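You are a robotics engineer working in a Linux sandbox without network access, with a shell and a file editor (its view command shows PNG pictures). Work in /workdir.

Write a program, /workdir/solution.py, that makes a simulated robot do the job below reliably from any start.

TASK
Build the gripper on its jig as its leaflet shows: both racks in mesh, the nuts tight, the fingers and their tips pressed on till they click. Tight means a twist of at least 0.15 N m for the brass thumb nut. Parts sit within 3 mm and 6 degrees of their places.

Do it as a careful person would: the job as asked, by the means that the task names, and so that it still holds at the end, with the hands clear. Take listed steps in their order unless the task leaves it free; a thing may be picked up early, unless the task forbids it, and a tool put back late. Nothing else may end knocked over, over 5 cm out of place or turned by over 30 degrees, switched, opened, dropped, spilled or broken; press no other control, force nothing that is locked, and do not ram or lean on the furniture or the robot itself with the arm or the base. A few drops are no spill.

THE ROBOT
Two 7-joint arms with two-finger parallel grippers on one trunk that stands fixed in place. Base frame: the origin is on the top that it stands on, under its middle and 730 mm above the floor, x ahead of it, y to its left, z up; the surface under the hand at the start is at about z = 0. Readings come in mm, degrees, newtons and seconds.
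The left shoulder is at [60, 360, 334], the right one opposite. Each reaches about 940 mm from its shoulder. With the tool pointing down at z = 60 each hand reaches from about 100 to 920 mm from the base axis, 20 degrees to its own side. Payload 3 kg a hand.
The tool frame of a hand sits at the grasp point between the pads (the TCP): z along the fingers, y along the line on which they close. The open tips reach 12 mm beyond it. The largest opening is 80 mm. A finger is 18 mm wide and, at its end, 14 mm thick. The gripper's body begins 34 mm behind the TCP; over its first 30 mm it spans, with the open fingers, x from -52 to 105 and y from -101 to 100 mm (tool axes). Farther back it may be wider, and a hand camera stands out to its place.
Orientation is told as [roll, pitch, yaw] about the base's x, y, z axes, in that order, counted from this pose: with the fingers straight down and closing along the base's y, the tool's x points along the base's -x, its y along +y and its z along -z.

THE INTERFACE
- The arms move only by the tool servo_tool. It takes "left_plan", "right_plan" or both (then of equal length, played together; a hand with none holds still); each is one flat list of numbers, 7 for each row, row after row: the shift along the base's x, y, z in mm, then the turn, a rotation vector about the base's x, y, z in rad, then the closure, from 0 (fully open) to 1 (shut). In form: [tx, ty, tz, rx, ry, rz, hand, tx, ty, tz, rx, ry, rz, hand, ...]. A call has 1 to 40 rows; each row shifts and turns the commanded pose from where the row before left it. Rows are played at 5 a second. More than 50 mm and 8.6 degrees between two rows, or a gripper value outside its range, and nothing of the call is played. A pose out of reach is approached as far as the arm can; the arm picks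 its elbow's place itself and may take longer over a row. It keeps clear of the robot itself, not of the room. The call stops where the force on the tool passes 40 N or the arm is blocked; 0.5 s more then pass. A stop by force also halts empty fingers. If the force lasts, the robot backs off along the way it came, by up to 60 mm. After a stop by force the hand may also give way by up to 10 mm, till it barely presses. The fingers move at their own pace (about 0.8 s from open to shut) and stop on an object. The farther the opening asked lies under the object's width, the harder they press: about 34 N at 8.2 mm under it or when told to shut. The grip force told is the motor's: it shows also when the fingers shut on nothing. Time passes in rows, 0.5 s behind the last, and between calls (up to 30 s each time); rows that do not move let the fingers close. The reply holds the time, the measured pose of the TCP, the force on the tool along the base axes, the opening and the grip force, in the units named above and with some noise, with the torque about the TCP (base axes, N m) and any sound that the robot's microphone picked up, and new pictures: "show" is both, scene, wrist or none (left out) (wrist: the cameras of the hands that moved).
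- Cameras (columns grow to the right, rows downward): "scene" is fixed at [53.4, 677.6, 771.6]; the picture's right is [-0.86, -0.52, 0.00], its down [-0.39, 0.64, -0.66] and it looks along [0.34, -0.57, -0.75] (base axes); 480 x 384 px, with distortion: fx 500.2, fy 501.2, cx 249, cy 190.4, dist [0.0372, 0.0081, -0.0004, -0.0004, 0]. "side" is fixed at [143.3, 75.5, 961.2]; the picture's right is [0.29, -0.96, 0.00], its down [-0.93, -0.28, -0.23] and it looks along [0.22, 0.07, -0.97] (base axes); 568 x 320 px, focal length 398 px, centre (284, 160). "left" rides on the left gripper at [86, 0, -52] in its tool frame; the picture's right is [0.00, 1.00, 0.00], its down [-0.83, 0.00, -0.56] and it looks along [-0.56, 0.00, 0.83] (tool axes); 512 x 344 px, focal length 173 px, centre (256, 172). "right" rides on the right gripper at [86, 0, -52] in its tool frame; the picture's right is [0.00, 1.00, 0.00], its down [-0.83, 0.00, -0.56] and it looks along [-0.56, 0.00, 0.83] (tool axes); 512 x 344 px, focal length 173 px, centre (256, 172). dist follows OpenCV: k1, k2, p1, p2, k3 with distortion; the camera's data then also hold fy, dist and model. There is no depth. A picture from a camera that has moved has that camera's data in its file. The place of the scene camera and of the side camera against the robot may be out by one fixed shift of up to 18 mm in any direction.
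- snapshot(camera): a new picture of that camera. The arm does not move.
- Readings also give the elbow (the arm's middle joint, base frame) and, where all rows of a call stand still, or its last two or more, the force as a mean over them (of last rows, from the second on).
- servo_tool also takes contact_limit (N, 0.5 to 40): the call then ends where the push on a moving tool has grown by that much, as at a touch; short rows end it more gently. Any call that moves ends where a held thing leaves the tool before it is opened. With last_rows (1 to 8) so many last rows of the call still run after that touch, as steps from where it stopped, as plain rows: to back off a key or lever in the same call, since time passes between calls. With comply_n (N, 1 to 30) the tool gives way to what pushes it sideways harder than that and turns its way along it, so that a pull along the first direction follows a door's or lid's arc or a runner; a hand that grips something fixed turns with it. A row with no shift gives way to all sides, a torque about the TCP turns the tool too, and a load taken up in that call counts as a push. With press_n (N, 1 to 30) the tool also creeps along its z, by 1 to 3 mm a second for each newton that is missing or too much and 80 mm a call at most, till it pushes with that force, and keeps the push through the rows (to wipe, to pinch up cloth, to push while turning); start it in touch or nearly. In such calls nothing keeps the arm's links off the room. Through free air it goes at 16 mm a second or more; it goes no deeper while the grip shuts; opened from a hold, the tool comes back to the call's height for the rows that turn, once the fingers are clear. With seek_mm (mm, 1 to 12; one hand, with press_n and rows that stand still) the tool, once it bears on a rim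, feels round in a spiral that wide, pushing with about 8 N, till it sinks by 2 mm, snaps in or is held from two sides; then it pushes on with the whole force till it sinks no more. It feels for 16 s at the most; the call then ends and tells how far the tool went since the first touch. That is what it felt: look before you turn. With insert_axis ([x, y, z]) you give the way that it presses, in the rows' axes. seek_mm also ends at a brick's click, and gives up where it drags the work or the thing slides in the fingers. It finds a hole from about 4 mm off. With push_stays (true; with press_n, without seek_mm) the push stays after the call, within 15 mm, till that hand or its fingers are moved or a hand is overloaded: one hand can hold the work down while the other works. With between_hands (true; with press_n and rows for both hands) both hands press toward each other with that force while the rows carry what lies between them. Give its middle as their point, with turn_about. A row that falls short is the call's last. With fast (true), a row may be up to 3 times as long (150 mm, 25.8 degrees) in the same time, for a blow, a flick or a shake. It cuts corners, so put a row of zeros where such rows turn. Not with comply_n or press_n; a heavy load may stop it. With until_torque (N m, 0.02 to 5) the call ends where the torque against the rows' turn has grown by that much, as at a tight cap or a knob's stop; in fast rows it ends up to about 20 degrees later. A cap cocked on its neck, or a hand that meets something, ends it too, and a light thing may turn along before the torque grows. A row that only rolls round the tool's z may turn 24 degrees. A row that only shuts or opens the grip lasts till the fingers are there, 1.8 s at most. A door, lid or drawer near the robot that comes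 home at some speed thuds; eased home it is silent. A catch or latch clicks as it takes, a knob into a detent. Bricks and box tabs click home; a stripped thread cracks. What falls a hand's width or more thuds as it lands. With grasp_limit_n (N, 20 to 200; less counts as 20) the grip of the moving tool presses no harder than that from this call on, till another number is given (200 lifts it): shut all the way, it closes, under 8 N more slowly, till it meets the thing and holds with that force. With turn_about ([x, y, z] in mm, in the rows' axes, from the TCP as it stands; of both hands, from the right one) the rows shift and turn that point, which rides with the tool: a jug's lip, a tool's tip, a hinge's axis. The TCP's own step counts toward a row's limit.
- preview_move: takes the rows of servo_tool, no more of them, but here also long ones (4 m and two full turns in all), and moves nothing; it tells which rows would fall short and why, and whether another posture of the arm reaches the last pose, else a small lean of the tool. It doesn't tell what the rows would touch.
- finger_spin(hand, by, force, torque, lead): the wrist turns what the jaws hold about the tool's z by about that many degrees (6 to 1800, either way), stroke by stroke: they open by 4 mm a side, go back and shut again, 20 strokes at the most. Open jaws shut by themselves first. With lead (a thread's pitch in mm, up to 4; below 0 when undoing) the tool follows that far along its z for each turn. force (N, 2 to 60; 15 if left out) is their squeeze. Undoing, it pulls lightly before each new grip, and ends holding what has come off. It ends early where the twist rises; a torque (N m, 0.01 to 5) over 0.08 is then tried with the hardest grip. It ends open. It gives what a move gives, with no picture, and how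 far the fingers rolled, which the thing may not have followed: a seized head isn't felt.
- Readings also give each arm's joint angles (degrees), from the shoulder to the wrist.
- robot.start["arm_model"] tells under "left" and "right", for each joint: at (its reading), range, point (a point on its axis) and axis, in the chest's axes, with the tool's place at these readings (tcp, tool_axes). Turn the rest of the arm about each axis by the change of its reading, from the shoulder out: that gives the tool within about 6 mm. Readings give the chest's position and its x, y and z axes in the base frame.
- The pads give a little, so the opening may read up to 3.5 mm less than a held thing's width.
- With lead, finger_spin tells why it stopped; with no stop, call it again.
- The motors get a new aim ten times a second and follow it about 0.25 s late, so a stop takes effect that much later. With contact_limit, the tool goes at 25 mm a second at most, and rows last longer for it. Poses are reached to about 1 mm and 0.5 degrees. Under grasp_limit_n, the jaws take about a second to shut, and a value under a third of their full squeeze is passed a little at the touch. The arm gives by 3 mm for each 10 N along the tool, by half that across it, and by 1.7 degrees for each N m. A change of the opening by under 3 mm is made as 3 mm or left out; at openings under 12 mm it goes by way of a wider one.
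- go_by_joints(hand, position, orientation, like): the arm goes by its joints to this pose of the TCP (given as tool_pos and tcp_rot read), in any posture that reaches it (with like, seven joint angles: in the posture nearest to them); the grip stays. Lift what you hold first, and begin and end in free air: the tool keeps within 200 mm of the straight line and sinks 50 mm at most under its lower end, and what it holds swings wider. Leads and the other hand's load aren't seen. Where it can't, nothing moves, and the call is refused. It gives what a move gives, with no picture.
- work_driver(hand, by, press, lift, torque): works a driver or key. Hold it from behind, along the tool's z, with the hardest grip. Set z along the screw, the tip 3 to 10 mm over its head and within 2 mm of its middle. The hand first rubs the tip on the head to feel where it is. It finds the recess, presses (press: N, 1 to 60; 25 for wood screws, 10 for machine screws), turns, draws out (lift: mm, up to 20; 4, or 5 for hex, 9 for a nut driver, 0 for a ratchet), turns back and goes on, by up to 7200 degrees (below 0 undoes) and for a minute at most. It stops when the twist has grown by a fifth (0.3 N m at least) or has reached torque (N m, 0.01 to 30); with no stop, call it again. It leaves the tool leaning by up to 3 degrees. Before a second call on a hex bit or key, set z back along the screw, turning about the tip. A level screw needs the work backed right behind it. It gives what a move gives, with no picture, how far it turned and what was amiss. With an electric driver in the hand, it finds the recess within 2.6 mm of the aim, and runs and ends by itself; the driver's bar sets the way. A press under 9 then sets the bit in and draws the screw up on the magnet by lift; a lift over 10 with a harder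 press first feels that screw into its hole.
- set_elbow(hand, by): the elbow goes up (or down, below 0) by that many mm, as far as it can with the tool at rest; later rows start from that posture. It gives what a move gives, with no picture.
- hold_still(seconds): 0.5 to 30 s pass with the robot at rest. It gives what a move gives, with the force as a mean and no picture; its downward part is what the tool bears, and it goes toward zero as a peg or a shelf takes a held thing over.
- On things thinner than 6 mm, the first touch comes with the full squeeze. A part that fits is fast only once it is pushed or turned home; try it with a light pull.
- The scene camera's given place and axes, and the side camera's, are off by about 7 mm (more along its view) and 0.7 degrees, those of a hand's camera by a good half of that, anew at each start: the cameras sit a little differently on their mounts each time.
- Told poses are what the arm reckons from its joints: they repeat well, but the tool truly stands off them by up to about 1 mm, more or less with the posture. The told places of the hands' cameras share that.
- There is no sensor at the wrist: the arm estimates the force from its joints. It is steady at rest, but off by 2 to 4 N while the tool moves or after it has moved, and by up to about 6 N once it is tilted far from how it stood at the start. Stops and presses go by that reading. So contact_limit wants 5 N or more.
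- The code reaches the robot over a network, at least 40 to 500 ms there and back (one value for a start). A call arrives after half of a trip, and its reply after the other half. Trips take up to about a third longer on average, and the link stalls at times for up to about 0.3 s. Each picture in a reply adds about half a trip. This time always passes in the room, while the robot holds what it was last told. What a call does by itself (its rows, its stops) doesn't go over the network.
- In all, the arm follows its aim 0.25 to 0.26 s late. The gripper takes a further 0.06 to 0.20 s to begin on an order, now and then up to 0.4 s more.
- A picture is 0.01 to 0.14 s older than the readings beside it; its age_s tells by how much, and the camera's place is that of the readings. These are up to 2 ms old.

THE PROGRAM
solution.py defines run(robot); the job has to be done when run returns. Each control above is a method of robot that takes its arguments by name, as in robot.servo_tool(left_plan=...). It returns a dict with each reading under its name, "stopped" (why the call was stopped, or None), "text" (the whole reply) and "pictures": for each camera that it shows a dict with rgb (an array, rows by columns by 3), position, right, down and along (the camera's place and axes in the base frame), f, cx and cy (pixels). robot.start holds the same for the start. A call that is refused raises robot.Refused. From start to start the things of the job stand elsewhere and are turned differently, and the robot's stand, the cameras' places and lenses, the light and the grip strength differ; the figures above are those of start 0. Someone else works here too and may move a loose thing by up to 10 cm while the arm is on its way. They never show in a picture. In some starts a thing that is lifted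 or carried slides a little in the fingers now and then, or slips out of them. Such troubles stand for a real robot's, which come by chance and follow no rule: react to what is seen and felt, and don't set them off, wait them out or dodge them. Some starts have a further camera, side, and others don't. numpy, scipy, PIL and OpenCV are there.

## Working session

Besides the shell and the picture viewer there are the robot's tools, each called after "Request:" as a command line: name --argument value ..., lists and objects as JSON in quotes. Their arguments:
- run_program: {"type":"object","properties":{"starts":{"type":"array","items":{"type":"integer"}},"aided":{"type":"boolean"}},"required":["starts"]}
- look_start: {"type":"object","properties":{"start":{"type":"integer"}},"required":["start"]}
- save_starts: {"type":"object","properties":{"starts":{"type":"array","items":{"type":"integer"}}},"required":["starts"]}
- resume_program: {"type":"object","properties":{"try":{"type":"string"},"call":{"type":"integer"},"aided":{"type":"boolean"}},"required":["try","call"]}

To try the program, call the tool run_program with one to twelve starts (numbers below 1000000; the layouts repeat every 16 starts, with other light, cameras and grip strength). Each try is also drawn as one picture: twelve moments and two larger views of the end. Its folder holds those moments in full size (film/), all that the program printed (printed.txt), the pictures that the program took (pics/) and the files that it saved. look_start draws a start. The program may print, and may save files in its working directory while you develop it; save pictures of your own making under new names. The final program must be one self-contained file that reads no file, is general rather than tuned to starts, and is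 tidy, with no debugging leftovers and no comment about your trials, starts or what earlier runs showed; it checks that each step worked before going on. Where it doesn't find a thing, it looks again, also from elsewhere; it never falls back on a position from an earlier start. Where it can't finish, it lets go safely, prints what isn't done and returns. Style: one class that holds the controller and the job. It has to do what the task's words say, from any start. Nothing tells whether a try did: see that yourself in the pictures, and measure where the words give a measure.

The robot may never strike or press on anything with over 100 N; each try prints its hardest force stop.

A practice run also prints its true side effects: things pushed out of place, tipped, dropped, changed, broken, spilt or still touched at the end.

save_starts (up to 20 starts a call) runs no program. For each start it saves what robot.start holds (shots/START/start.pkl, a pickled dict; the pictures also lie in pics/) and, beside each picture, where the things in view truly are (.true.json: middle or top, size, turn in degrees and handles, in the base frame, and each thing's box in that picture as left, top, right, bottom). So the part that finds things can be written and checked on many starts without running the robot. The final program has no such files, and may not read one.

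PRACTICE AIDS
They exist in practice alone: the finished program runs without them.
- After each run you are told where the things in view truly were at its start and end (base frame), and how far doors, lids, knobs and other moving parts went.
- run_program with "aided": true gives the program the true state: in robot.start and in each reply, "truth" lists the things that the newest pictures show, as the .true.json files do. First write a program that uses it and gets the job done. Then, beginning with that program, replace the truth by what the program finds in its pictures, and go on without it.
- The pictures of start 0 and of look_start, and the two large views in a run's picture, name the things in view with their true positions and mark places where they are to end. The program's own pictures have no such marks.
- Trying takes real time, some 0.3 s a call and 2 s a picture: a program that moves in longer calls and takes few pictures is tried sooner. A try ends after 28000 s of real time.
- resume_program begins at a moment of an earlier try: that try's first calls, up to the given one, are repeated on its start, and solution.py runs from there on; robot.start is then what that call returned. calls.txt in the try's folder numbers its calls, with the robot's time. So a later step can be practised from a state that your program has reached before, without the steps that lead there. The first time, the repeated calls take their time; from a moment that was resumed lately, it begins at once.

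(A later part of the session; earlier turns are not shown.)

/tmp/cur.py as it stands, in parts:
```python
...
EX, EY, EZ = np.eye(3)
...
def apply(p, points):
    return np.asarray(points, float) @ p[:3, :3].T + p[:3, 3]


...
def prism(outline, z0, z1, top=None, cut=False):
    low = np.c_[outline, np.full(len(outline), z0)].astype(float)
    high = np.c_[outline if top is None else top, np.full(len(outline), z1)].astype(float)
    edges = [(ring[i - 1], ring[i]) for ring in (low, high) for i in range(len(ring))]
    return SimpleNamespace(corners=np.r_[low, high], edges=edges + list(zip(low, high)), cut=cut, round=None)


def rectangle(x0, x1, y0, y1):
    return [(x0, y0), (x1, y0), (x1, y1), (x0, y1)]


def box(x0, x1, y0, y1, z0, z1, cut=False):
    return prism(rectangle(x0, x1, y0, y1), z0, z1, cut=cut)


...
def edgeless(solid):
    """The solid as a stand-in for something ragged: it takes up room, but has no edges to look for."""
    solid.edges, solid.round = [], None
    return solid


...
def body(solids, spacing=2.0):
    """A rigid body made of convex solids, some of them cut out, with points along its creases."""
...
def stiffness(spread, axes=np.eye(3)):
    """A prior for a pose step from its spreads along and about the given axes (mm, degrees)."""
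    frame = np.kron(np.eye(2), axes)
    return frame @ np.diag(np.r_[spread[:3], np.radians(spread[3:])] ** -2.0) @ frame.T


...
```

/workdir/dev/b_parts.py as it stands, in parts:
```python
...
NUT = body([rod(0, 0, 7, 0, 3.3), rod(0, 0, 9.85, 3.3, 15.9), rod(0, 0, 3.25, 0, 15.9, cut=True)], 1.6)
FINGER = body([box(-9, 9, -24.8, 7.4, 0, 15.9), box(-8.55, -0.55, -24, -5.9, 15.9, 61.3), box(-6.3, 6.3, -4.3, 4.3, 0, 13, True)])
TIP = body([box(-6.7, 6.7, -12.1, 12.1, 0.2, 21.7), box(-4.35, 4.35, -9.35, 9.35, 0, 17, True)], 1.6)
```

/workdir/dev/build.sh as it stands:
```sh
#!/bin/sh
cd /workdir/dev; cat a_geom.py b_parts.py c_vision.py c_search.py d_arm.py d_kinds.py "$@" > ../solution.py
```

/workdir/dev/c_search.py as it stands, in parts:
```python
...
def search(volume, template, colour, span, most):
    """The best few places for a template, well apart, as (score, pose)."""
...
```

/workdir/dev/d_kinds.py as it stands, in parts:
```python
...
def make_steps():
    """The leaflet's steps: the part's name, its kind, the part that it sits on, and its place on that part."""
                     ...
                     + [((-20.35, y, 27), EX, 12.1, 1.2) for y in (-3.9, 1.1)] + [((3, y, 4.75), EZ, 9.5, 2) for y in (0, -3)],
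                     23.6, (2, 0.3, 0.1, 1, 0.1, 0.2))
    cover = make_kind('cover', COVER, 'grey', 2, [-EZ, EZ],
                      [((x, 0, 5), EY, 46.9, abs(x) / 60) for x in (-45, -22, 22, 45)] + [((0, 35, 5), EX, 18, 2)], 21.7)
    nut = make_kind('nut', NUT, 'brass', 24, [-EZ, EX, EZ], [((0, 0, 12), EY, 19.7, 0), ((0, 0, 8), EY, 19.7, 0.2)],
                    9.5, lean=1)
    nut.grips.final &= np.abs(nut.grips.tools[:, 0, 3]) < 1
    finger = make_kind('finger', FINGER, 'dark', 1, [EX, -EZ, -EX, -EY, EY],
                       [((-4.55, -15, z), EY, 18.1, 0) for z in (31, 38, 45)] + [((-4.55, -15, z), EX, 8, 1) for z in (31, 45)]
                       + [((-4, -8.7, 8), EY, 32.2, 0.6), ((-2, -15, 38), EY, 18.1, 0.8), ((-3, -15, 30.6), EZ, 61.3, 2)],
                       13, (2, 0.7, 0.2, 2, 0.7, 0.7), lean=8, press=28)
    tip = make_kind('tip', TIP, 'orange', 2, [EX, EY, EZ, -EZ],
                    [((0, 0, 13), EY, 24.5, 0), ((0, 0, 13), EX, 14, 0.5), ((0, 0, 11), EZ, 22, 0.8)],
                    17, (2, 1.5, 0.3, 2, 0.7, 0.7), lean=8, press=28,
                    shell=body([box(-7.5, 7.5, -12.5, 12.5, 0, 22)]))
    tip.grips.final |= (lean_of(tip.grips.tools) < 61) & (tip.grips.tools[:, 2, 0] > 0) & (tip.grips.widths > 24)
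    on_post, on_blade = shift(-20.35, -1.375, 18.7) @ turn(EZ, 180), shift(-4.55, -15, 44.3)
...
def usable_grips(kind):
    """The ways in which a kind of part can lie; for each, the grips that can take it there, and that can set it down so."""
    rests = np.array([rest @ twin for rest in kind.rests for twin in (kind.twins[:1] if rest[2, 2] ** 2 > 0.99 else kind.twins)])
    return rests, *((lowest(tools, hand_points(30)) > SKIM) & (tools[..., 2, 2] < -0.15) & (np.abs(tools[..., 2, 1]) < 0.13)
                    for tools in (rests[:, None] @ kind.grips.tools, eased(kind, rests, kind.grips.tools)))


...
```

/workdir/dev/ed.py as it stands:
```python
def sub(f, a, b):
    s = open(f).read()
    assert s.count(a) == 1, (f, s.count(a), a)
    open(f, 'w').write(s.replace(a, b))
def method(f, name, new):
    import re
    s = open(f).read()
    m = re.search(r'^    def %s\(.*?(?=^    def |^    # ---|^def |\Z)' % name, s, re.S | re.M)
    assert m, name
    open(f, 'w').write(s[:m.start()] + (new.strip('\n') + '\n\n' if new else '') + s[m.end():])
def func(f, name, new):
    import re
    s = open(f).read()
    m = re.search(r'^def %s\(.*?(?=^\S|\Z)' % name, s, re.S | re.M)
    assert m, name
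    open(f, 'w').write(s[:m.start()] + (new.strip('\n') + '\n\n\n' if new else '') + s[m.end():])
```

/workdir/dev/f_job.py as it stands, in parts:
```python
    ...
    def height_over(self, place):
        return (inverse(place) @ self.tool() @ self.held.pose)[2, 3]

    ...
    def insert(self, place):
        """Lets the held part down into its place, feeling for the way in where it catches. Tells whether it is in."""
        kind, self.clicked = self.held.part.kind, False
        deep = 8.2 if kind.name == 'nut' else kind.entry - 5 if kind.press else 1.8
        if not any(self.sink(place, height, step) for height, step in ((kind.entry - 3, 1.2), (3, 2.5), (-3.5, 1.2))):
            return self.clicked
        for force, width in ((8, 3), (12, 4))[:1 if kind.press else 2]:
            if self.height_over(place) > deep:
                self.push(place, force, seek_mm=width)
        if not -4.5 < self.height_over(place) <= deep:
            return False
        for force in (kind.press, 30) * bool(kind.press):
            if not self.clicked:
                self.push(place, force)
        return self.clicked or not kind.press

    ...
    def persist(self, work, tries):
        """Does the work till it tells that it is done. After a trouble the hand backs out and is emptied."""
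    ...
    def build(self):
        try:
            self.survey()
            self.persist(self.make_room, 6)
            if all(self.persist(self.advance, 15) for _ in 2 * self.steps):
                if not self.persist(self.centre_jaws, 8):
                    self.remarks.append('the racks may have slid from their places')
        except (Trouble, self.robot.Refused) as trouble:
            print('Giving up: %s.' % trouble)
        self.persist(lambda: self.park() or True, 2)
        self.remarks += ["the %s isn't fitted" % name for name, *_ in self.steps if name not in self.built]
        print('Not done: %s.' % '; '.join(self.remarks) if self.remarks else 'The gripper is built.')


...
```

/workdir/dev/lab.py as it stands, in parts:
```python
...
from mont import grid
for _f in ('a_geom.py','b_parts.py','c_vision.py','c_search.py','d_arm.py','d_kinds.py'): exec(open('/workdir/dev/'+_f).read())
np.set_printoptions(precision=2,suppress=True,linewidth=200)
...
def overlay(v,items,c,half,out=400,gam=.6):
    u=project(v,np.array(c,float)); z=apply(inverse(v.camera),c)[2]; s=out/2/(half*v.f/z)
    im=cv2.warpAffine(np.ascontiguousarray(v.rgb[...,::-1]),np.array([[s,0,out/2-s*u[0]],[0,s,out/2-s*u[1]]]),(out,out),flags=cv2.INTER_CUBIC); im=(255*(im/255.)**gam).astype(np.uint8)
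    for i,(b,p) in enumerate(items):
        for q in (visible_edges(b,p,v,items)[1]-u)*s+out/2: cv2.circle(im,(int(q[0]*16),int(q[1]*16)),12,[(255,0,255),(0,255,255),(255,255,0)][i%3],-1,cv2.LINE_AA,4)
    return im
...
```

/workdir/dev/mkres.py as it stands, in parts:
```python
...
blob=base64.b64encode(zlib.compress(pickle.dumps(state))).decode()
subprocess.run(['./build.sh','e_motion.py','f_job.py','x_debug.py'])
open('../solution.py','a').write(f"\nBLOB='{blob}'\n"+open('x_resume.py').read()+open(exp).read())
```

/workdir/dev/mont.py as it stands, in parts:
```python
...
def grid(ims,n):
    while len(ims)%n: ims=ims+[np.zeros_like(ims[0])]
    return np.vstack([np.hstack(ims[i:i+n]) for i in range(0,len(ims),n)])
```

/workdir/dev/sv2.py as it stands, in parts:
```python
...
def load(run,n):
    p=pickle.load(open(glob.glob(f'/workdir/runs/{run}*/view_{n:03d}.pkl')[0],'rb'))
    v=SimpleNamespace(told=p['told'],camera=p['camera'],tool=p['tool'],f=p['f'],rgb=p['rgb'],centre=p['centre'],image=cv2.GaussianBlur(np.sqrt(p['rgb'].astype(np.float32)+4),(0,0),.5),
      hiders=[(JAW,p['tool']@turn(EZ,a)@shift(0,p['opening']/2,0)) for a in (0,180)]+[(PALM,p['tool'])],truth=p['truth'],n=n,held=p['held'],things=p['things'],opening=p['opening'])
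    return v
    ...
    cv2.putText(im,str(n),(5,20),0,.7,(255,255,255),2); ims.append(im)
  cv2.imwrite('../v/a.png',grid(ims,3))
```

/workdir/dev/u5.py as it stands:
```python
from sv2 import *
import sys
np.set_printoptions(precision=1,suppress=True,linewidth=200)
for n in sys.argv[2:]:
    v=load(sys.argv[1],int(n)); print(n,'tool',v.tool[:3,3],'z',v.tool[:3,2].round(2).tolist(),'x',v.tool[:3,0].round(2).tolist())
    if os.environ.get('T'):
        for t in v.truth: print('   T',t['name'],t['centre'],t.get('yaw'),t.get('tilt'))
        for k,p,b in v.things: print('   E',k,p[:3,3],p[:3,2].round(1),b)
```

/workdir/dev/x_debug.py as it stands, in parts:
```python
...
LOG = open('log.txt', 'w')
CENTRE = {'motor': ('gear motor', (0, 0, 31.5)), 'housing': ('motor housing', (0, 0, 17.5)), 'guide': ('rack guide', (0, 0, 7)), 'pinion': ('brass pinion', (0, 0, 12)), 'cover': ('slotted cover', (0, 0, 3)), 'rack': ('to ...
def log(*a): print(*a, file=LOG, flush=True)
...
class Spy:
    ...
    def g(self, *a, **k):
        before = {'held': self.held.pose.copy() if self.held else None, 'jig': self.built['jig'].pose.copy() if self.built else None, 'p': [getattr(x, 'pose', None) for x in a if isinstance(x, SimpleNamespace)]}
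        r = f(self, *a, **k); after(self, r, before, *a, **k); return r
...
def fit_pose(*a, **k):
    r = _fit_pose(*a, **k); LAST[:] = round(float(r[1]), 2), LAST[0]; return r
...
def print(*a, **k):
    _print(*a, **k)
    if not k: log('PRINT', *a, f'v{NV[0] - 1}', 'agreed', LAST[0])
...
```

```bash
cd /workdir; L=runs/037_start68/log.txt; n=$(grep -n "DONE first finger" $L | cut -d: -f1); tail -n +$n $L | grep -v "preview" | cut -c1-150 | head -64; echo; grep -v preview runs/037_start69/log.txt | grep -B7 -A7 "doesn't sit" | cut -c1-150;  grep -v preview runs/037_start63/log.txt | grep -B4 -A3 "met some" | cut -c1-150; grep -B4 -A3 "passed its" runs/037_start61/log.txt | cut -c1-150
```

```text
DONE first finger #700 t=1073.1 cpu=52
  refit finger v90 [ 0.1 -0.3  0.5  0.  -0.   0.4] 0.71 est-true [ 0.2  0.8 -0.2] yaw 41.6/-139.0 tilt 101.9/103
  take True 1  lean 18.0 w 17.3 spot [array([401., 234.])] #716
  set_down [372. 248.  50.] #722
  refit finger v92 [ 1.   1.1  1.1 -0.   0.  -0.5] 0.79 est-true [1.  2.1 0.8] yaw -0.5/180.0 tilt 101.9/103
  take True 1  lean 49.0 w 17.0 spot [array([211., 153.])] #739
  set_down [203. 170.  78.] #748
  refit finger v94 [ 1.2  2.  -1.   0.  -0.   1.4] 0.76 est-true [ 0.3  0.4 -1. ] yaw -118.6/61.0 tilt 0.0/0
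  take True 1  lean 0.0 w 18.0 spot [] #761
   #763 z 124.1 F [-2.3, -0.2, 1.3] w 0.0 | stopped in row 13: the held thing left the tool
  lose finger [270. 156. 124.] from jig [-77.  80.]
PRINT Trying again: the finger slipped out of the fingers. v94 agreed 0.76
  rest finger [250.  90.  12.] [-1.   0.  -0.2] est-true [0.4 0.9 0. ] yaw 104.0/-76.0 tilt 101.9/103 v102
find_again missing [] v102 #790
  refit finger v104 [ 0.3  0.3  0.2  0.  -0.   0.1] 0.78 est-true [0.7 1.2 0.3] yaw 104.1/-76.0 tilt 101.9/103
  take True 1 ROUGH lean 30.0 w 62.9 spot [] #805
  lose finger [114.  79.  12.] from jig [-233.    3.]
  set_down [131. 109.  50.] #812
  rest finger [115.  79.  12.] [-1.   0.  -0.2] est-true [0.4 1.8 0.1] yaw -87.8/92.0 tilt 101.9/103 v111
find_again missing [] v111 #845
  refit finger v114 [ 0.  -1.  -0.2 -0.   0.  -0.1] 0.85 est-true [ 0.5  0.9 -0.1] yaw -87.9/92.0 tilt 101.9/103
  take True 1  lean 27.0 w 17.0 spot [array([211., 153.])] #869
   #872 z 97.4 F [-2.9, -0.8, -0.7] w 0.0 | stopped in row 24: the held thing left the tool
  lose finger [213. 157.  97.] from jig [-134.   80.]
PRINT Trying again: the finger slipped out of the fingers. v114 agreed 0.85
  rest finger [174.  97.  25.] [ 0.  1. -0.] est-true [ 0.3  1.1 -0.6] yaw 42.3/-138.0 tilt 91.0/91 v122
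find_again missing [] v122 #902
  refit finger v124 [-0.5  0.2 -0.1  0.  -0.   0.1] 0.83 est-true [-0.2  1.3 -0.7] yaw 42.4/-138.0 tilt 91.0/91
PRINT Trying again: the fingers met something over the finger. v124 agreed 0.83
  refit finger v126 [ 0.2 -0.1  0.1  0.  -0.   0.1] 0.85 est-true [ 0.   1.2 -0.6] yaw 42.5/-138.0 tilt 91.0/91
PRINT Trying again: the fingers met something over the finger. v126 agreed 0.85
  lose finger [173.  97.  25.] from jig [-174.   21.]
PRINT Trying again: the finger can't be taken as it seems to lie. v126 agreed 0.85
  rest finger [173.  97.  25.] [ 0.  1. -0.] est-true [ 0.2  1.1 -0.5] yaw 42.3/-138.0 tilt 91.0/91 v134
find_again missing [] v134 #960
  refit finger v136 [-0.4 -0.2 -0.1 -0.   0.   0.2] 0.83 est-true [-0.1  1.  -0.7] yaw 42.5/-138.0 tilt 91.0/91
PRINT Trying again: the fingers met something over the finger. v136 agreed 0.83
  refit finger v138 [-1.  -0.3  0.2 -0.  -0.   1.3] 0.71 est-true [ 0.4  0.2 -0.4] yaw 43.8/-136.0 tilt 91.0/91
  take True 1 ROUGH lean 30.0 w 19.0 spot [] #992
  lose finger [342. 241.  25.] from jig [ -5. 165.]
  set_down [359. 241.  55.] #999
  rest finger [342. 248.  25.] [-0.  1. -0.] est-true [ 0.3  1.  -0.6] yaw 68.6/-112.0 tilt 91.0/91 v146
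find_again missing [] v146 #1030
  refit finger v148 [-0.4 -0.1  0.4 -0.   0.   0. ] 0.82 est-true [-0.1  0.9 -0.2] yaw 68.6/-112.0 tilt 91.0/91
  take True 1  lean 15.0 w 61.5 spot [array([265., 256.])] #1045
  set_down [292. 241.  50.] #1052
  refit finger v150 [-0.5  0.8 -0.1  0.  -0.  -0.7] 0.86 est-true [ 0.6  1.  -0.3] yaw 59.3/-121.0 tilt 91.0/91
PRINT Trying again: the finger wasn't gripped well. v150 agreed 0.86
  refit finger v152 [-2.7 -2.2 -0.1  0.  -0.   4.4] 0.81 est-true [ 0.   0.9 -0.4] yaw 63.7/-116.0 tilt 91.0/91
PRINT Trying again: the finger wasn't gripped well. v152 agreed 0.81
  lose finger [263. 256.  25.] from jig [-84. 179.]
PRINT Trying again: the finger can't be taken as it seems to lie. v152 agreed 0.81
  rest finger [262. 252.  25.] [ 0.  1. -0.] est-true [ 0.7  1.  -0.1] yaw 68.5/-111.0 tilt 91.0/91 v160
find_again missing [] v160 #1120
  refit finger v162 [-1.   0.4  0.3 -0.   0.   0.2] 0.74 est-true [-0.3  1.6  0.1] yaw 68.7/-111.0 tilt 91.0/91
PRINT Trying again: the finger wasn't gripped well. v162 agreed 0.74
PRINT Not done: the second finger isn't fitted; the first tip isn't fitted; the second tip isn't fitted. v162 agreed 0.74

  tighten False #578
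  assembly [-0.3 -0.4  0.9  0.4 -0.2 -0.4] 0.53
  assembly [ 0.  -0.3  0.6  0.2 -0.5 -0.2] 0.42
  assembly [-0.2 -0.3  0.7  0.4 -0.4 -0.1] 0.66
  assembly [-0.1 -0.3  0.6  0.4 -0.4 -0.1] 0.63
  lose nut [430. 124.  82.] from jig [32. -0.]
  confirm False v86 False 0.14 
PRINT Trying again: the second nut doesn't sit in its place. v86 agreed 0.14
  rest nut [539.  28.  -0.] [ 0. -0.  1.] est-true [ 1.4  0.3 -0. ] yaw 6.0/74.0 tilt 0.0/0 v94
find_again missing [] v94 #616
  refit nut v96 [ 0.1 -0.1 -0.4 -0.  -0.   0. ] 0.76 est-true [ 1.6  0.2 -0.5] yaw 6.0/74.0 tilt 0.0/0
  take True 1  lean 15.0 w 19.0 spot [array([305., 273.])] #628
  set_down [310. 269.  48.] #634
  refit nut v98 [ 2.2 -0.6  0.   0.   0.  -0. ] 0.71 est-true [ 0.8 -0.2  0. ] yaw 150.0/-142.0 tilt 0.0/0
  take True 1  lean 0.0 w 18.8 spot [] #650
  assembly [-0.1 -0.5  0.4 -0.1 -0.4 -0.1] 0.62
  confirm True v83 [ 0.5  0.1 -0.  -0.   0.  -0. ] 0.79 est-true [-0.1  0.  -0.2] yaw 89.9/-172.0 tilt 0.4/0
DONE second nut #631 t=1149.8 cpu=53
  refit finger v85 [ 0.1 -3.1  1.  -0.   0.  -0. ] 0.81 est-true [ 1.1 -2.8 -0.9] yaw -73.1/107.0 tilt 101.9/103
PRINT Trying again: the fingers met something over the finger. v85 agreed 0.81
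  refit finger v87 [ 0.3  0.2 -0.6 -0.   0.   0.3] 0.85 est-true [ 1.2 -2.6 -1.5] yaw -72.8/107.0 tilt 101.9/103
  take True 0  lean 12.0 w 17.0 spot [array([465., 401.])] #662
  set_down [448. 401.  69.] #668
DONE first tip #850 t=1277.0 cpu=81
    shade 0.01623811815451274
  study tip v115 est-true [0.2 1.4 1.1] yaw 85.3/14.0 tilt 90.0/90
  refit tip v117 [-0.8 -0.  -0.6 -0.  -0.   0.1] 0.74 est-true [-0.5  1.4  0.4] yaw 81.1/14.0 tilt 90.0/90
   #872 z 17.5 F [-0.8, 0.1, 0.2] w 23.6 | stopped in row 1: the force on the tool passed its limit at 40 N (the readings are from after the stop)
  take True 1  lean 8.0 w 23.6 spot [array([260., 101.])] #873
  set_down [274. 100.  49.] #880
  refit tip v119 [-0.6  1.6  0.1  0.  -0.  -0.4] 0.84 est-true [ 0.7  0.8 -0.4] yaw 6.6/180.0 tilt 90.0/90
```

```bash
cd /workdir; grep -v preview runs/037_start69/log.txt | grep -B22 "tighten False" | cut -c1-170; sed -n '865,874p' runs/037_start61/calls.txt | cut -c1-200; cd dev; python u5.py 037_start68 124 126 136 150 152 162; K=finger python sv2.py 037_start68 124:70:30 126:70:30 150:70:30 152:70:30 162:70:30 148:70:30
```

```text
   #452 0.15 z 103.9 F [1.0, -0.1, -0.2] w 19.0 | stopped in row 3: the torque grew by the amount asked
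   #458 0.15 z 103.3 F [3.0, -2.4, 0.3] w 18.8 | 
   #466 0.15 z 103.0 F [1.3, 0.6, 0.4] w 18.8 | stopped in row 12: the torque grew by the amount asked
   #476 0.15 z 103.4 F [2.6, -4.1, 2.0] w 18.6 | stopped in row 8: the torque grew by the amount asked
   #485 0.15 z 103.6 F [-1.6, 0.3, 0.1] w 18.8 | stopped in row 3: the torque grew by the amount asked
   #491 0.15 z 103.8 F [1.2, -5.3, 2.6] w 18.9 | 
   #500 0.15 z 103.7 F [2.1, 0.0, 2.1] w 18.9 | stopped in row 2: the torque grew by the amount asked
   #510 0.15 z 103.6 F [0.5, -2.7, 3.8] w 18.8 | stopped in row 2: the torque grew by the amount asked
   #520 0.15 z 103.7 F [2.0, -0.5, 3.8] w 18.8 | stopped in row 2: the torque grew by the amount asked
   #528 0.15 z 103.8 F [3.5, -1.8, 1.6] w 18.6 | stopped in row 2: the torque grew by the amount asked
  tighten True #532
  assembly [ 0.2 -0.3  0.5  0.3 -0.6 -0.2] 0.62
  confirm True v77 [ 0.5  0.7  0.  -0.   0.  -0. ] 0.7 est-true [ 0.5 -0.1 -0. ] yaw 89.9/89.0 tilt 0.8/0
DONE first nut #533 t=1018.0 cpu=80
  refit nut v79 [ 1.9  1.3 -1.   0.   0.  -0. ] 0.49 est-true [ 2.4  0.9 -1.1] yaw 12.0/-144.0 tilt 0.0/0
  take True 1  lean 0.0 w 19.0 spot [] #549
  held v81 [-0.4 -0.3 -0.5  0.1 -0.  -0. ] 0.69 0.25 est-true [-0.4  2.4 -1.5] yaw -75.5/-22.0 tilt 0.8/0
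  assembly [-0.2 -0.3  0.9  0.5 -0.3 -0.2] 0.53
    sink (14.5, 3) False at [-0.2 -0.  14.8  0.3 -0.1 -0.3]
  held v82 [ 0.1 -0.2  0.1  0.1 -0.  -0. ] 0.63 0.26 est-true [ 0.   2.7 -1.2] yaw -75.4/-22.0 tilt 0.9/0
  assembly [-0.2 -0.3  0.9  0.5 -0.2 -0.2] 0.54
    sink (6.5, 1.2) True at [-0.2 -0.4  8.1  0.1  0.  -0.2]
  tighten False #578
865 1307.1 s servo_tool
866 1308.5 s servo_tool
867 1309.7 s servo_tool
868 1310.9 s servo_tool
869 1312.0 s servo_tool
870 1313.8 s servo_tool
871 1315.2 s servo_tool
872 1316.1 s servo_tool
873 1317.7 s servo_tool
874 1317.8 s preview_move
124 tool [190.1  73.3  51.7] z [-0.18, 0.21, -0.96] x [0.65, -0.71, -0.28]
126 tool [188.3  73.7  48.4] z [-0.18, 0.2, -0.96] x [0.65, -0.71, -0.27]
136 tool [191.4  75.5  49.8] z [-0.18, 0.21, -0.96] x [0.65, -0.71, -0.28]
150 tool [294.1 235.9  48. ] z [-0.35, 0.2, -0.92] x [0.79, -0.46, -0.4]
152 tool [293.2 236.5  47.4] z [-0.34, 0.2, -0.92] x [0.79, -0.47, -0.4]
162 tool [292.3 236.2  49.5] z [-0.25, 0.1, -0.96] x [0.89, -0.36, -0.27]
```

View /workdir/v/a.png

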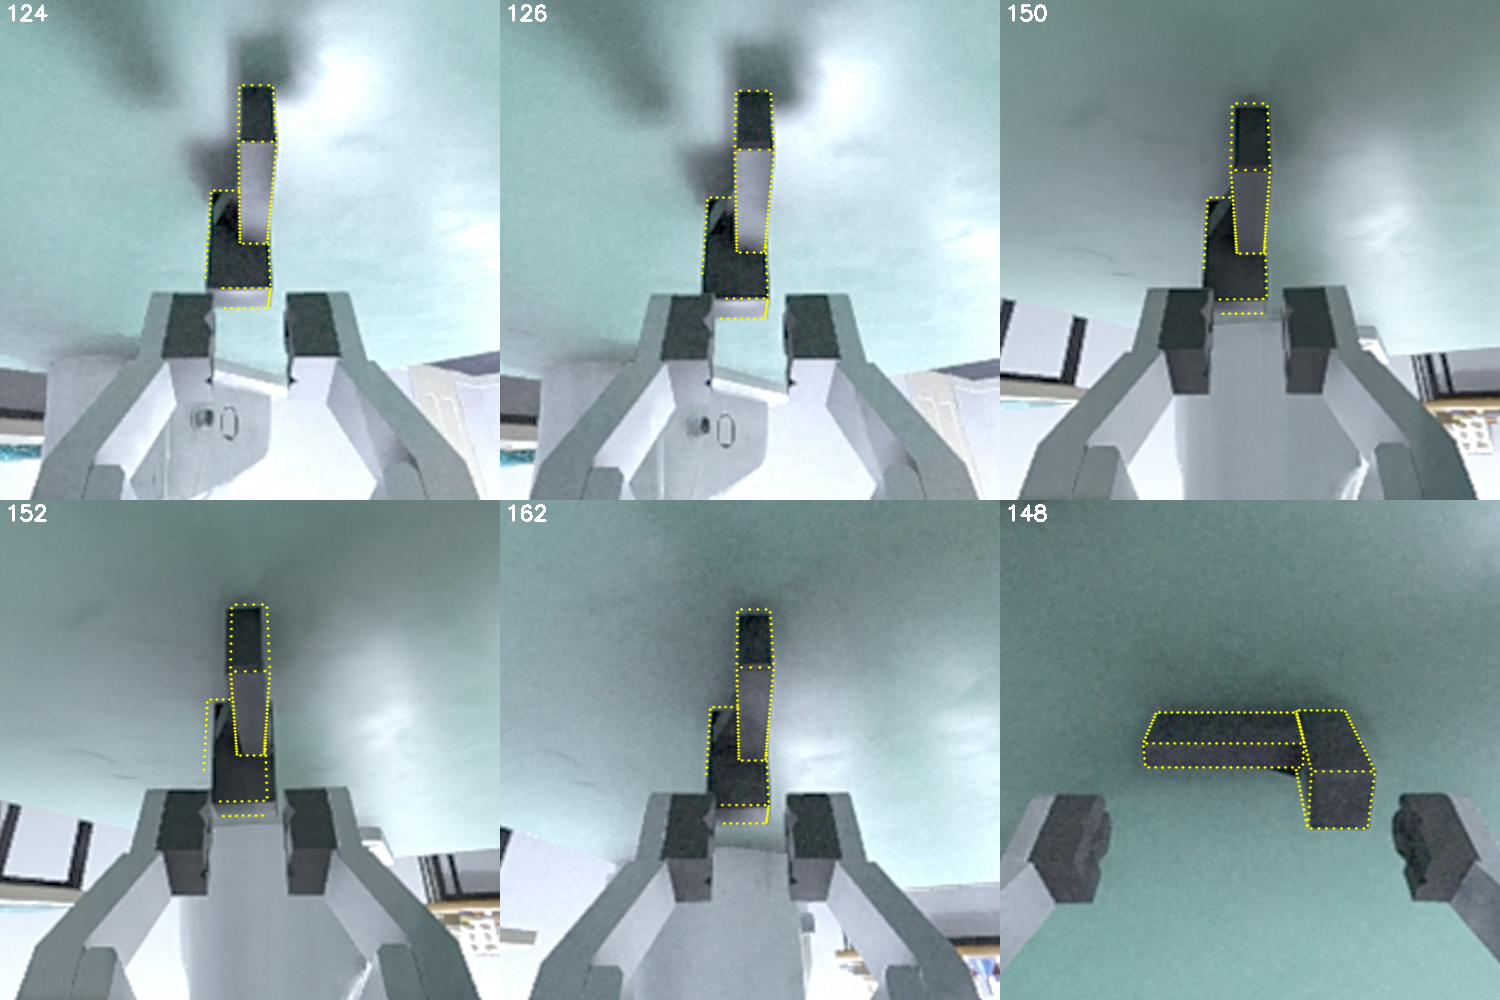

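```bash
cd /workdir/dev; cat > m2.py <<'EOF'
from sv2 import *
ims=[]
for run,n in [('037_start68',k) for k in (119,120,121,122,148,90)]:
    v=load(run,n); F=[p for k,p,b in v.things if k=='finger' and not b]
    T=min([t for t in v.truth if 'gripper finger' in t['name']],key=lambda t:t['centre'][2])
    v.rgb=np.uint8(255*(v.rgb/255.)**0.55)
    im=overlay(v,[],np.array(T['centre']),40,500); cv2.putText(im,str(n),(5,20),0,.7,(255,255,255),2); ims.append(im)
cv2.imwrite('../v/a.png',grid(ims,3))
EOF
python m2.py
```

```text
(no output)
```

View /workdir/v/a.png

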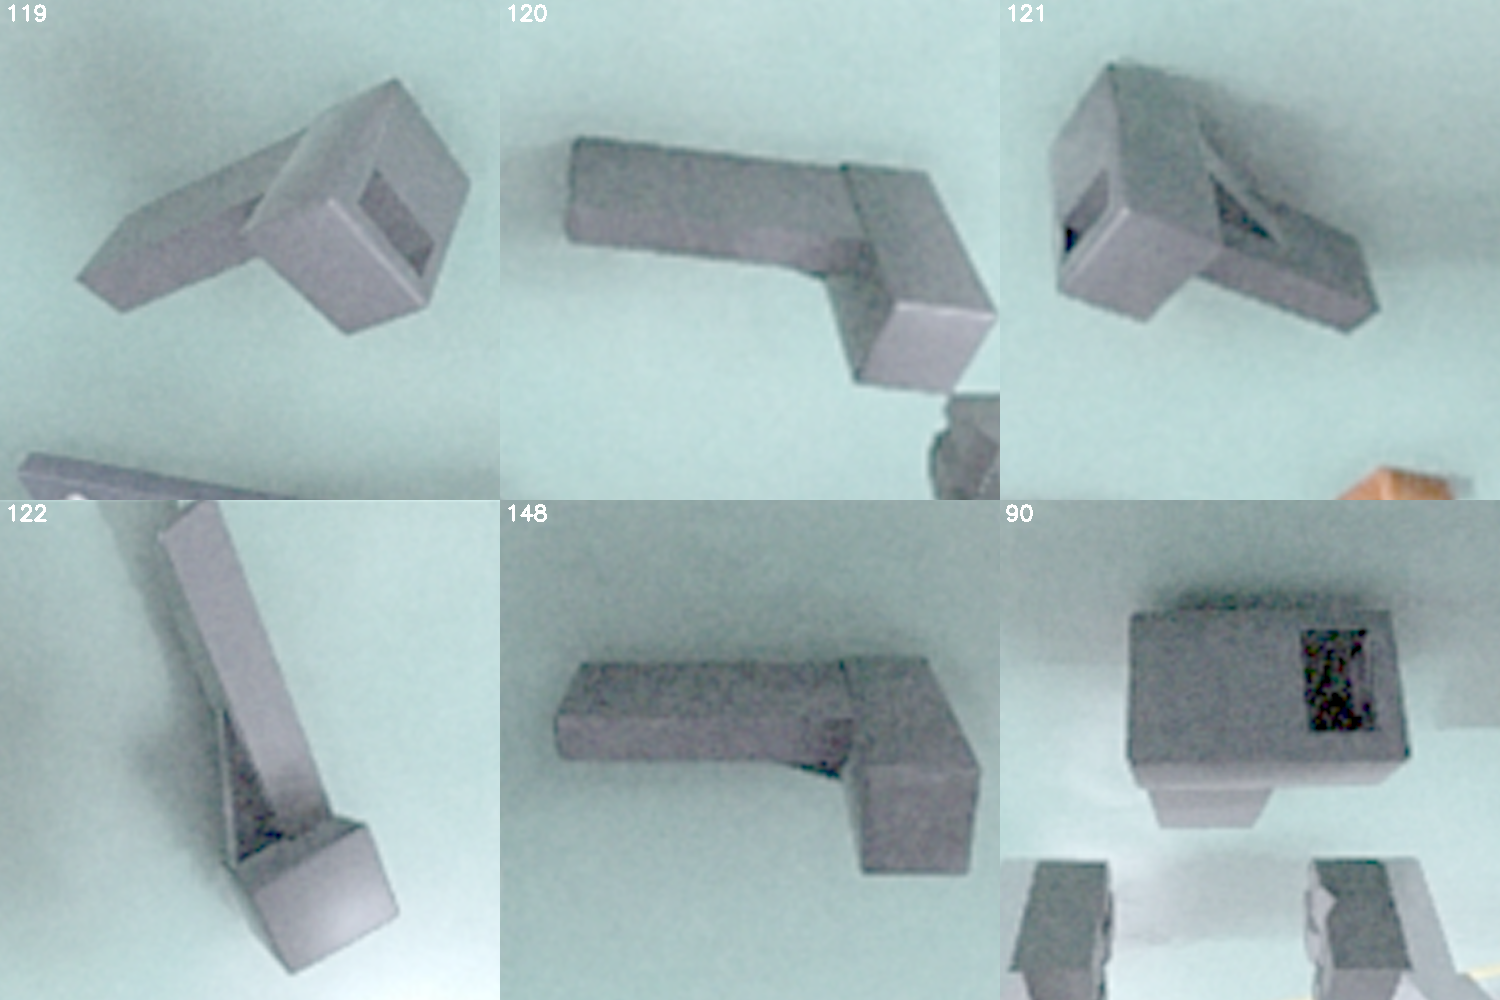

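```bash
cd /workdir/dev; cat > m3.py <<'EOF'
from sv2 import *
vs=[load('037_start68',k) for k in (119,120,121,122)]
p=min([p for k,p,b in load('037_start68',123).things if k=='finger' and not b],key=lambda p:p[2,3])
def mk(x,z,y0,y1): return body([box(-9, 9, -24.8, 7.4, 0, 15.9), box(-8.55, -0.55, -24, -5.9, 15.9, 61.3), box(-6.3, 6.3, -4.3, 4.3, 0, 13, True), prism(rectangle(-1, x, y0, y1), 15.9, z, rectangle(-1, -0.55, y0, y1))])
ims=[]
b=mk(8,38,-17,-13)
for v in vs[2:]:
    q,a=fit_pose(FINGER.alone,p,[v],stiffness([2,2,2,1,1,1]))
    v.rgb=np.uint8(255*(v.rgb/255.)**0.55)
    ims+= [overlay(v,[],apply(q,(0,-15,27)),22,500), overlay(v,[(b,q)],apply(q,(0,-15,27)),22,500)]
cv2.imwrite('../v/a.png',grid(ims,2))
EOF
python m3.py
```

```text
(no output)
```

View /workdir/v/a.png

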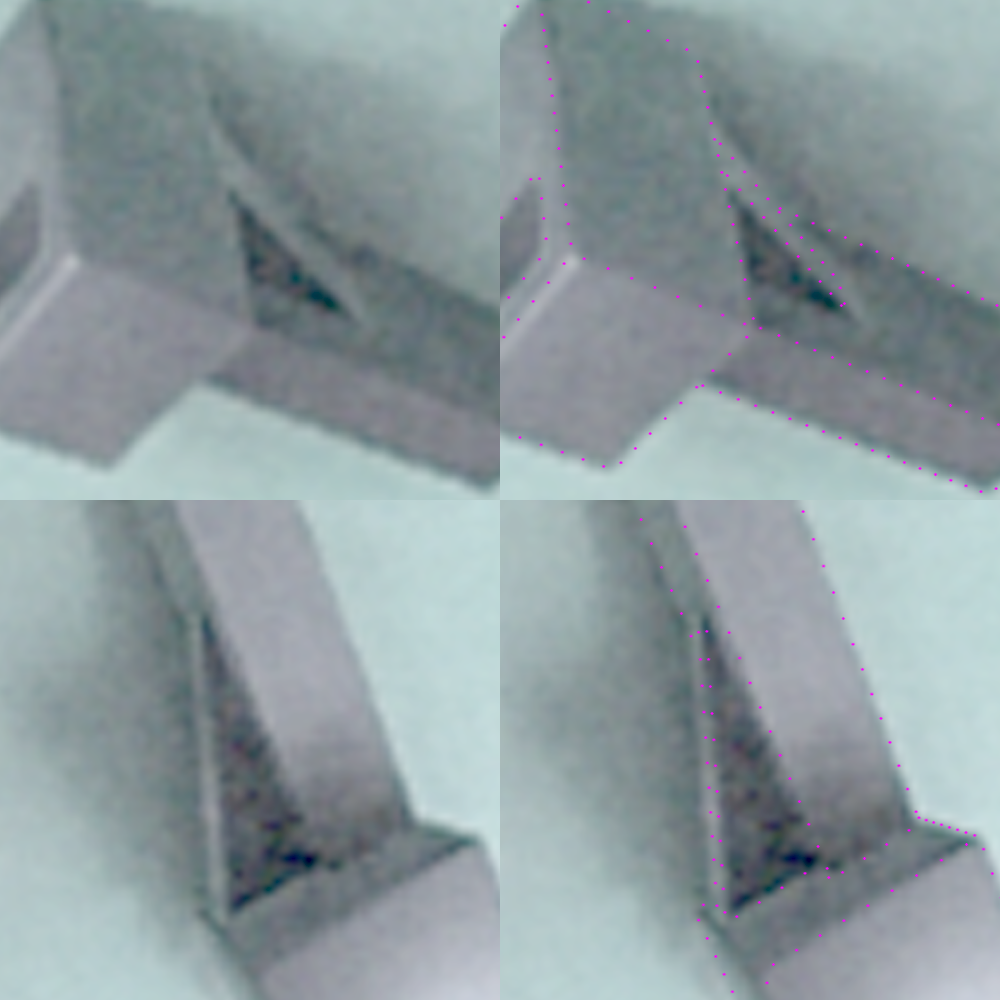

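```bash
cd /workdir/dev; cat > m4.py <<'EOF'
import glob,re
for f in sorted(glob.glob('/workdir/runs/03[567]*/log.txt')+glob.glob('/workdir/runs/02[48]*/log.txt')):
    L=open(f).read().split('\n'); out=[]
    for i,l in enumerate(L):
        if l.startswith('    sink (6.5, 1.2)'):
            held=next(x for x in L[i::-1] if x.startswith('  held')); e=re.search(r'est-true \[([^\]]*)\]',held)
            seq=[]
            for x in L[i:i+7]:
                if x.startswith('    sink') and 'True' in x: seq.append('T'+re.search(r'at \[([^\]]*)\]',x).group(1).split()[2])
                elif x.startswith('    push'): seq.append('P'+re.search(r'at \[([^\]]*)\]',x).group(1).split()[2])
                elif not x.startswith(('    sink','   #')): break
            out.append(' '.join(seq)+'('+(e.group(1).split()[2] if e else '')+')')
    print(f.split('/')[3][:3]+f.split('start')[1][:2],' '.join(out),end=' | ')
EOF
python m4.py; grep -h "went since" ../runs/03[67]*/log.txt | awk '$5<112 && $5>95' | cut -c1-140 | head
```

```text
02451 T8.5 P5.1(1.2) T5.5(1.2) | 02452 T8.(0.8) T9.3 P5.7(0.4) | 02453 T9. P6.(-0.7) T4.6(-0.5) | 02454 T6.1(0.5) T6.5(1.5) | 02855  | 02856 T8.(0.3) T5.6(-1.) | 02857 T8.9 P6.(0.1) T6.2(-0.5) | 02858  | 02859 T6.2(-0.7) T9.1 P5.1(-1.3) | 02860 T8.8 P5.8(-0.1) T5.5(-0.5) | 03558 T6.6(0.2) T6.1(-0.) | 03655 T5.5(-0.2) T5.1(-0.6) | 03661 T8.6 P4.8(-0.7) T5.3(-0.1) | 03662 T8.2(0.2) T6.2(-0.) | 03663 T5.6(-1.4) | 03664 T6.(0.1) T7.(0.) | 03665 T8.(0.6) T6.1(1.2) | 03761 T6.1(-0.5) T5.3(-0.5) | 03763 T9.7 P7.1(0.4) T7.3(0.6) | 03766 T8.1(-0.7) T5.(-0.8) | 03767 T8.4 P6.(1.3) T5.8(0.7) | 03768 T6.1(-0.) T6.1(-0.5) | 03769 T6.2(0.9) T8.1(-1.2) T6.4(0.9) | 03770 T6.8(-0.) T5.8(-0.6) | 03771 T8.5 P5.9(0.5) T6.8(0.4) |    #363 8 3 z 107.3 F [0.3, 2.4, -0.1] w 18.8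 | the right tool went since the first touch: [-1.4, -1.4, -3.9] stopped in row 10: it sank and
   #251 8 3 z 96.6 F [-4.5, 4.8, 7.3] w 11.2 | the right tool went since the first touch: [1.7, -1.3, -0.8]
   #378 8 3 z 103.1 F [0.9, -0.5, 0.5] w 18.7 | the right tool went since the first touch: [-0.6, -0.4, -2.5] stopped in row 10: it sank and
   #306 8 3 z 98.5 F [-0.2, 1.3, 2.4] w 11.2 | the right tool went since the first touch: [0.8, -1.9, -10.4] stopped in row 10: it sank and 
   #381 8 3 z 103.6 F [-0.3, 1.1, 1.9] w 19.2 | the right tool went since the first touch: [0.0, -0.2, 0.0] stopped in row 10: it sank and b
   #572 8 3 z 107.7 F [1.5, 0.8, 1.8] w 19.0 | the right tool went since the first touch: [0.1, -0.1, -0.2] stopped in row 10: it sank and b
```

```bash
cd /workdir/dev; cat > e3.py <<'EOF'
from ed import *
E, F, D = 'e_motion.py', 'f_job.py', 'd_kinds.py'
sub('b_parts.py', "box(-6.3, 6.3, -4.3, 4.3, 0, 13, True)])", "box(-6.3, 6.3, -4.3, 4.3, 0, 13, True),\n               edgeless(prism(rectangle(-1, 8.5, -18, -12), 15.9, 39.5, rectangle(-1, -0.55, -18, -12)))])")
sub(D, "[((-4.55, -15, z), EX, 8, 1) for z in (31, 45)]", "[((-4.55, -15, 50), EX, 8, 1), ((0, -8.7, 8), EX, 18, 0.6)]")
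sub(F, "deep = 8.2 if kind.name == 'nut'", "deep = 7.2 if kind.name == 'nut'")
sub(F, "if not -4.5 < self.height_over(place) <= deep:", "if not -4.5 < self.height_over(place) <= deep + (kind.name == 'nut'):")
sub(F, "self.persist(self.advance, 15)", "self.persist(self.advance, 24)")
EOF
python e3.py; cat > m5.py <<'EOF'
from lab import *
K={k.name:k for _,k,_,_ in make_steps()}
k=K['finger']; g=k.grips
print(k.centre, k.rests[:,2].round(2))
rests,holds,sets=usable_grips(k)
for w in np.unique(g.widths):
    m=g.widths==w; print(w, m.sum(), 'final',(g.final&m).sum(), 'holds',(holds&m).sum(1),'sets',(sets&m).sum(1), 'to upright', (holds&m&sets[1]).sum(1))
EOF
python m5.py
```

```text
[ -1.87 -12.34  21.93] [[-0.98  0.   -0.21 12.08]
 [ 0.    0.    1.    0.  ]
 [ 1.    0.   -0.01  9.16]
 [ 0.    1.   -0.02 25.08]
 [ 0.   -0.96 -0.28 11.57]]
8.0 268 final 26 holds [  0 148   0  37  48] sets [  0 177   0 118 115] to upright [  0 148   0  11  11]
18.0 350 final 0 holds [  0   2   0 112 120] sets [  0  36   0 186 186] to upright [ 0  2  0  8 14]
18.1 1358 final 120 holds [172 628  38   0   0] sets [598 752 574   0   0] to upright [ 28 628   7   0   0]
32.2 368 final 0 holds [101   3  10   0   0] sets [189  12 153   0   0] to upright [1 3 0 0 0]
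61.3 480 final 0 holds [ 0  0 22 54  0] sets [  0   0 148 127   0] to upright [0 0 0 0 0]
```

```bash
cd /workdir/dev; ./build.sh e_motion.py f_job.py x_debug.py
```

```text
(no output)
```

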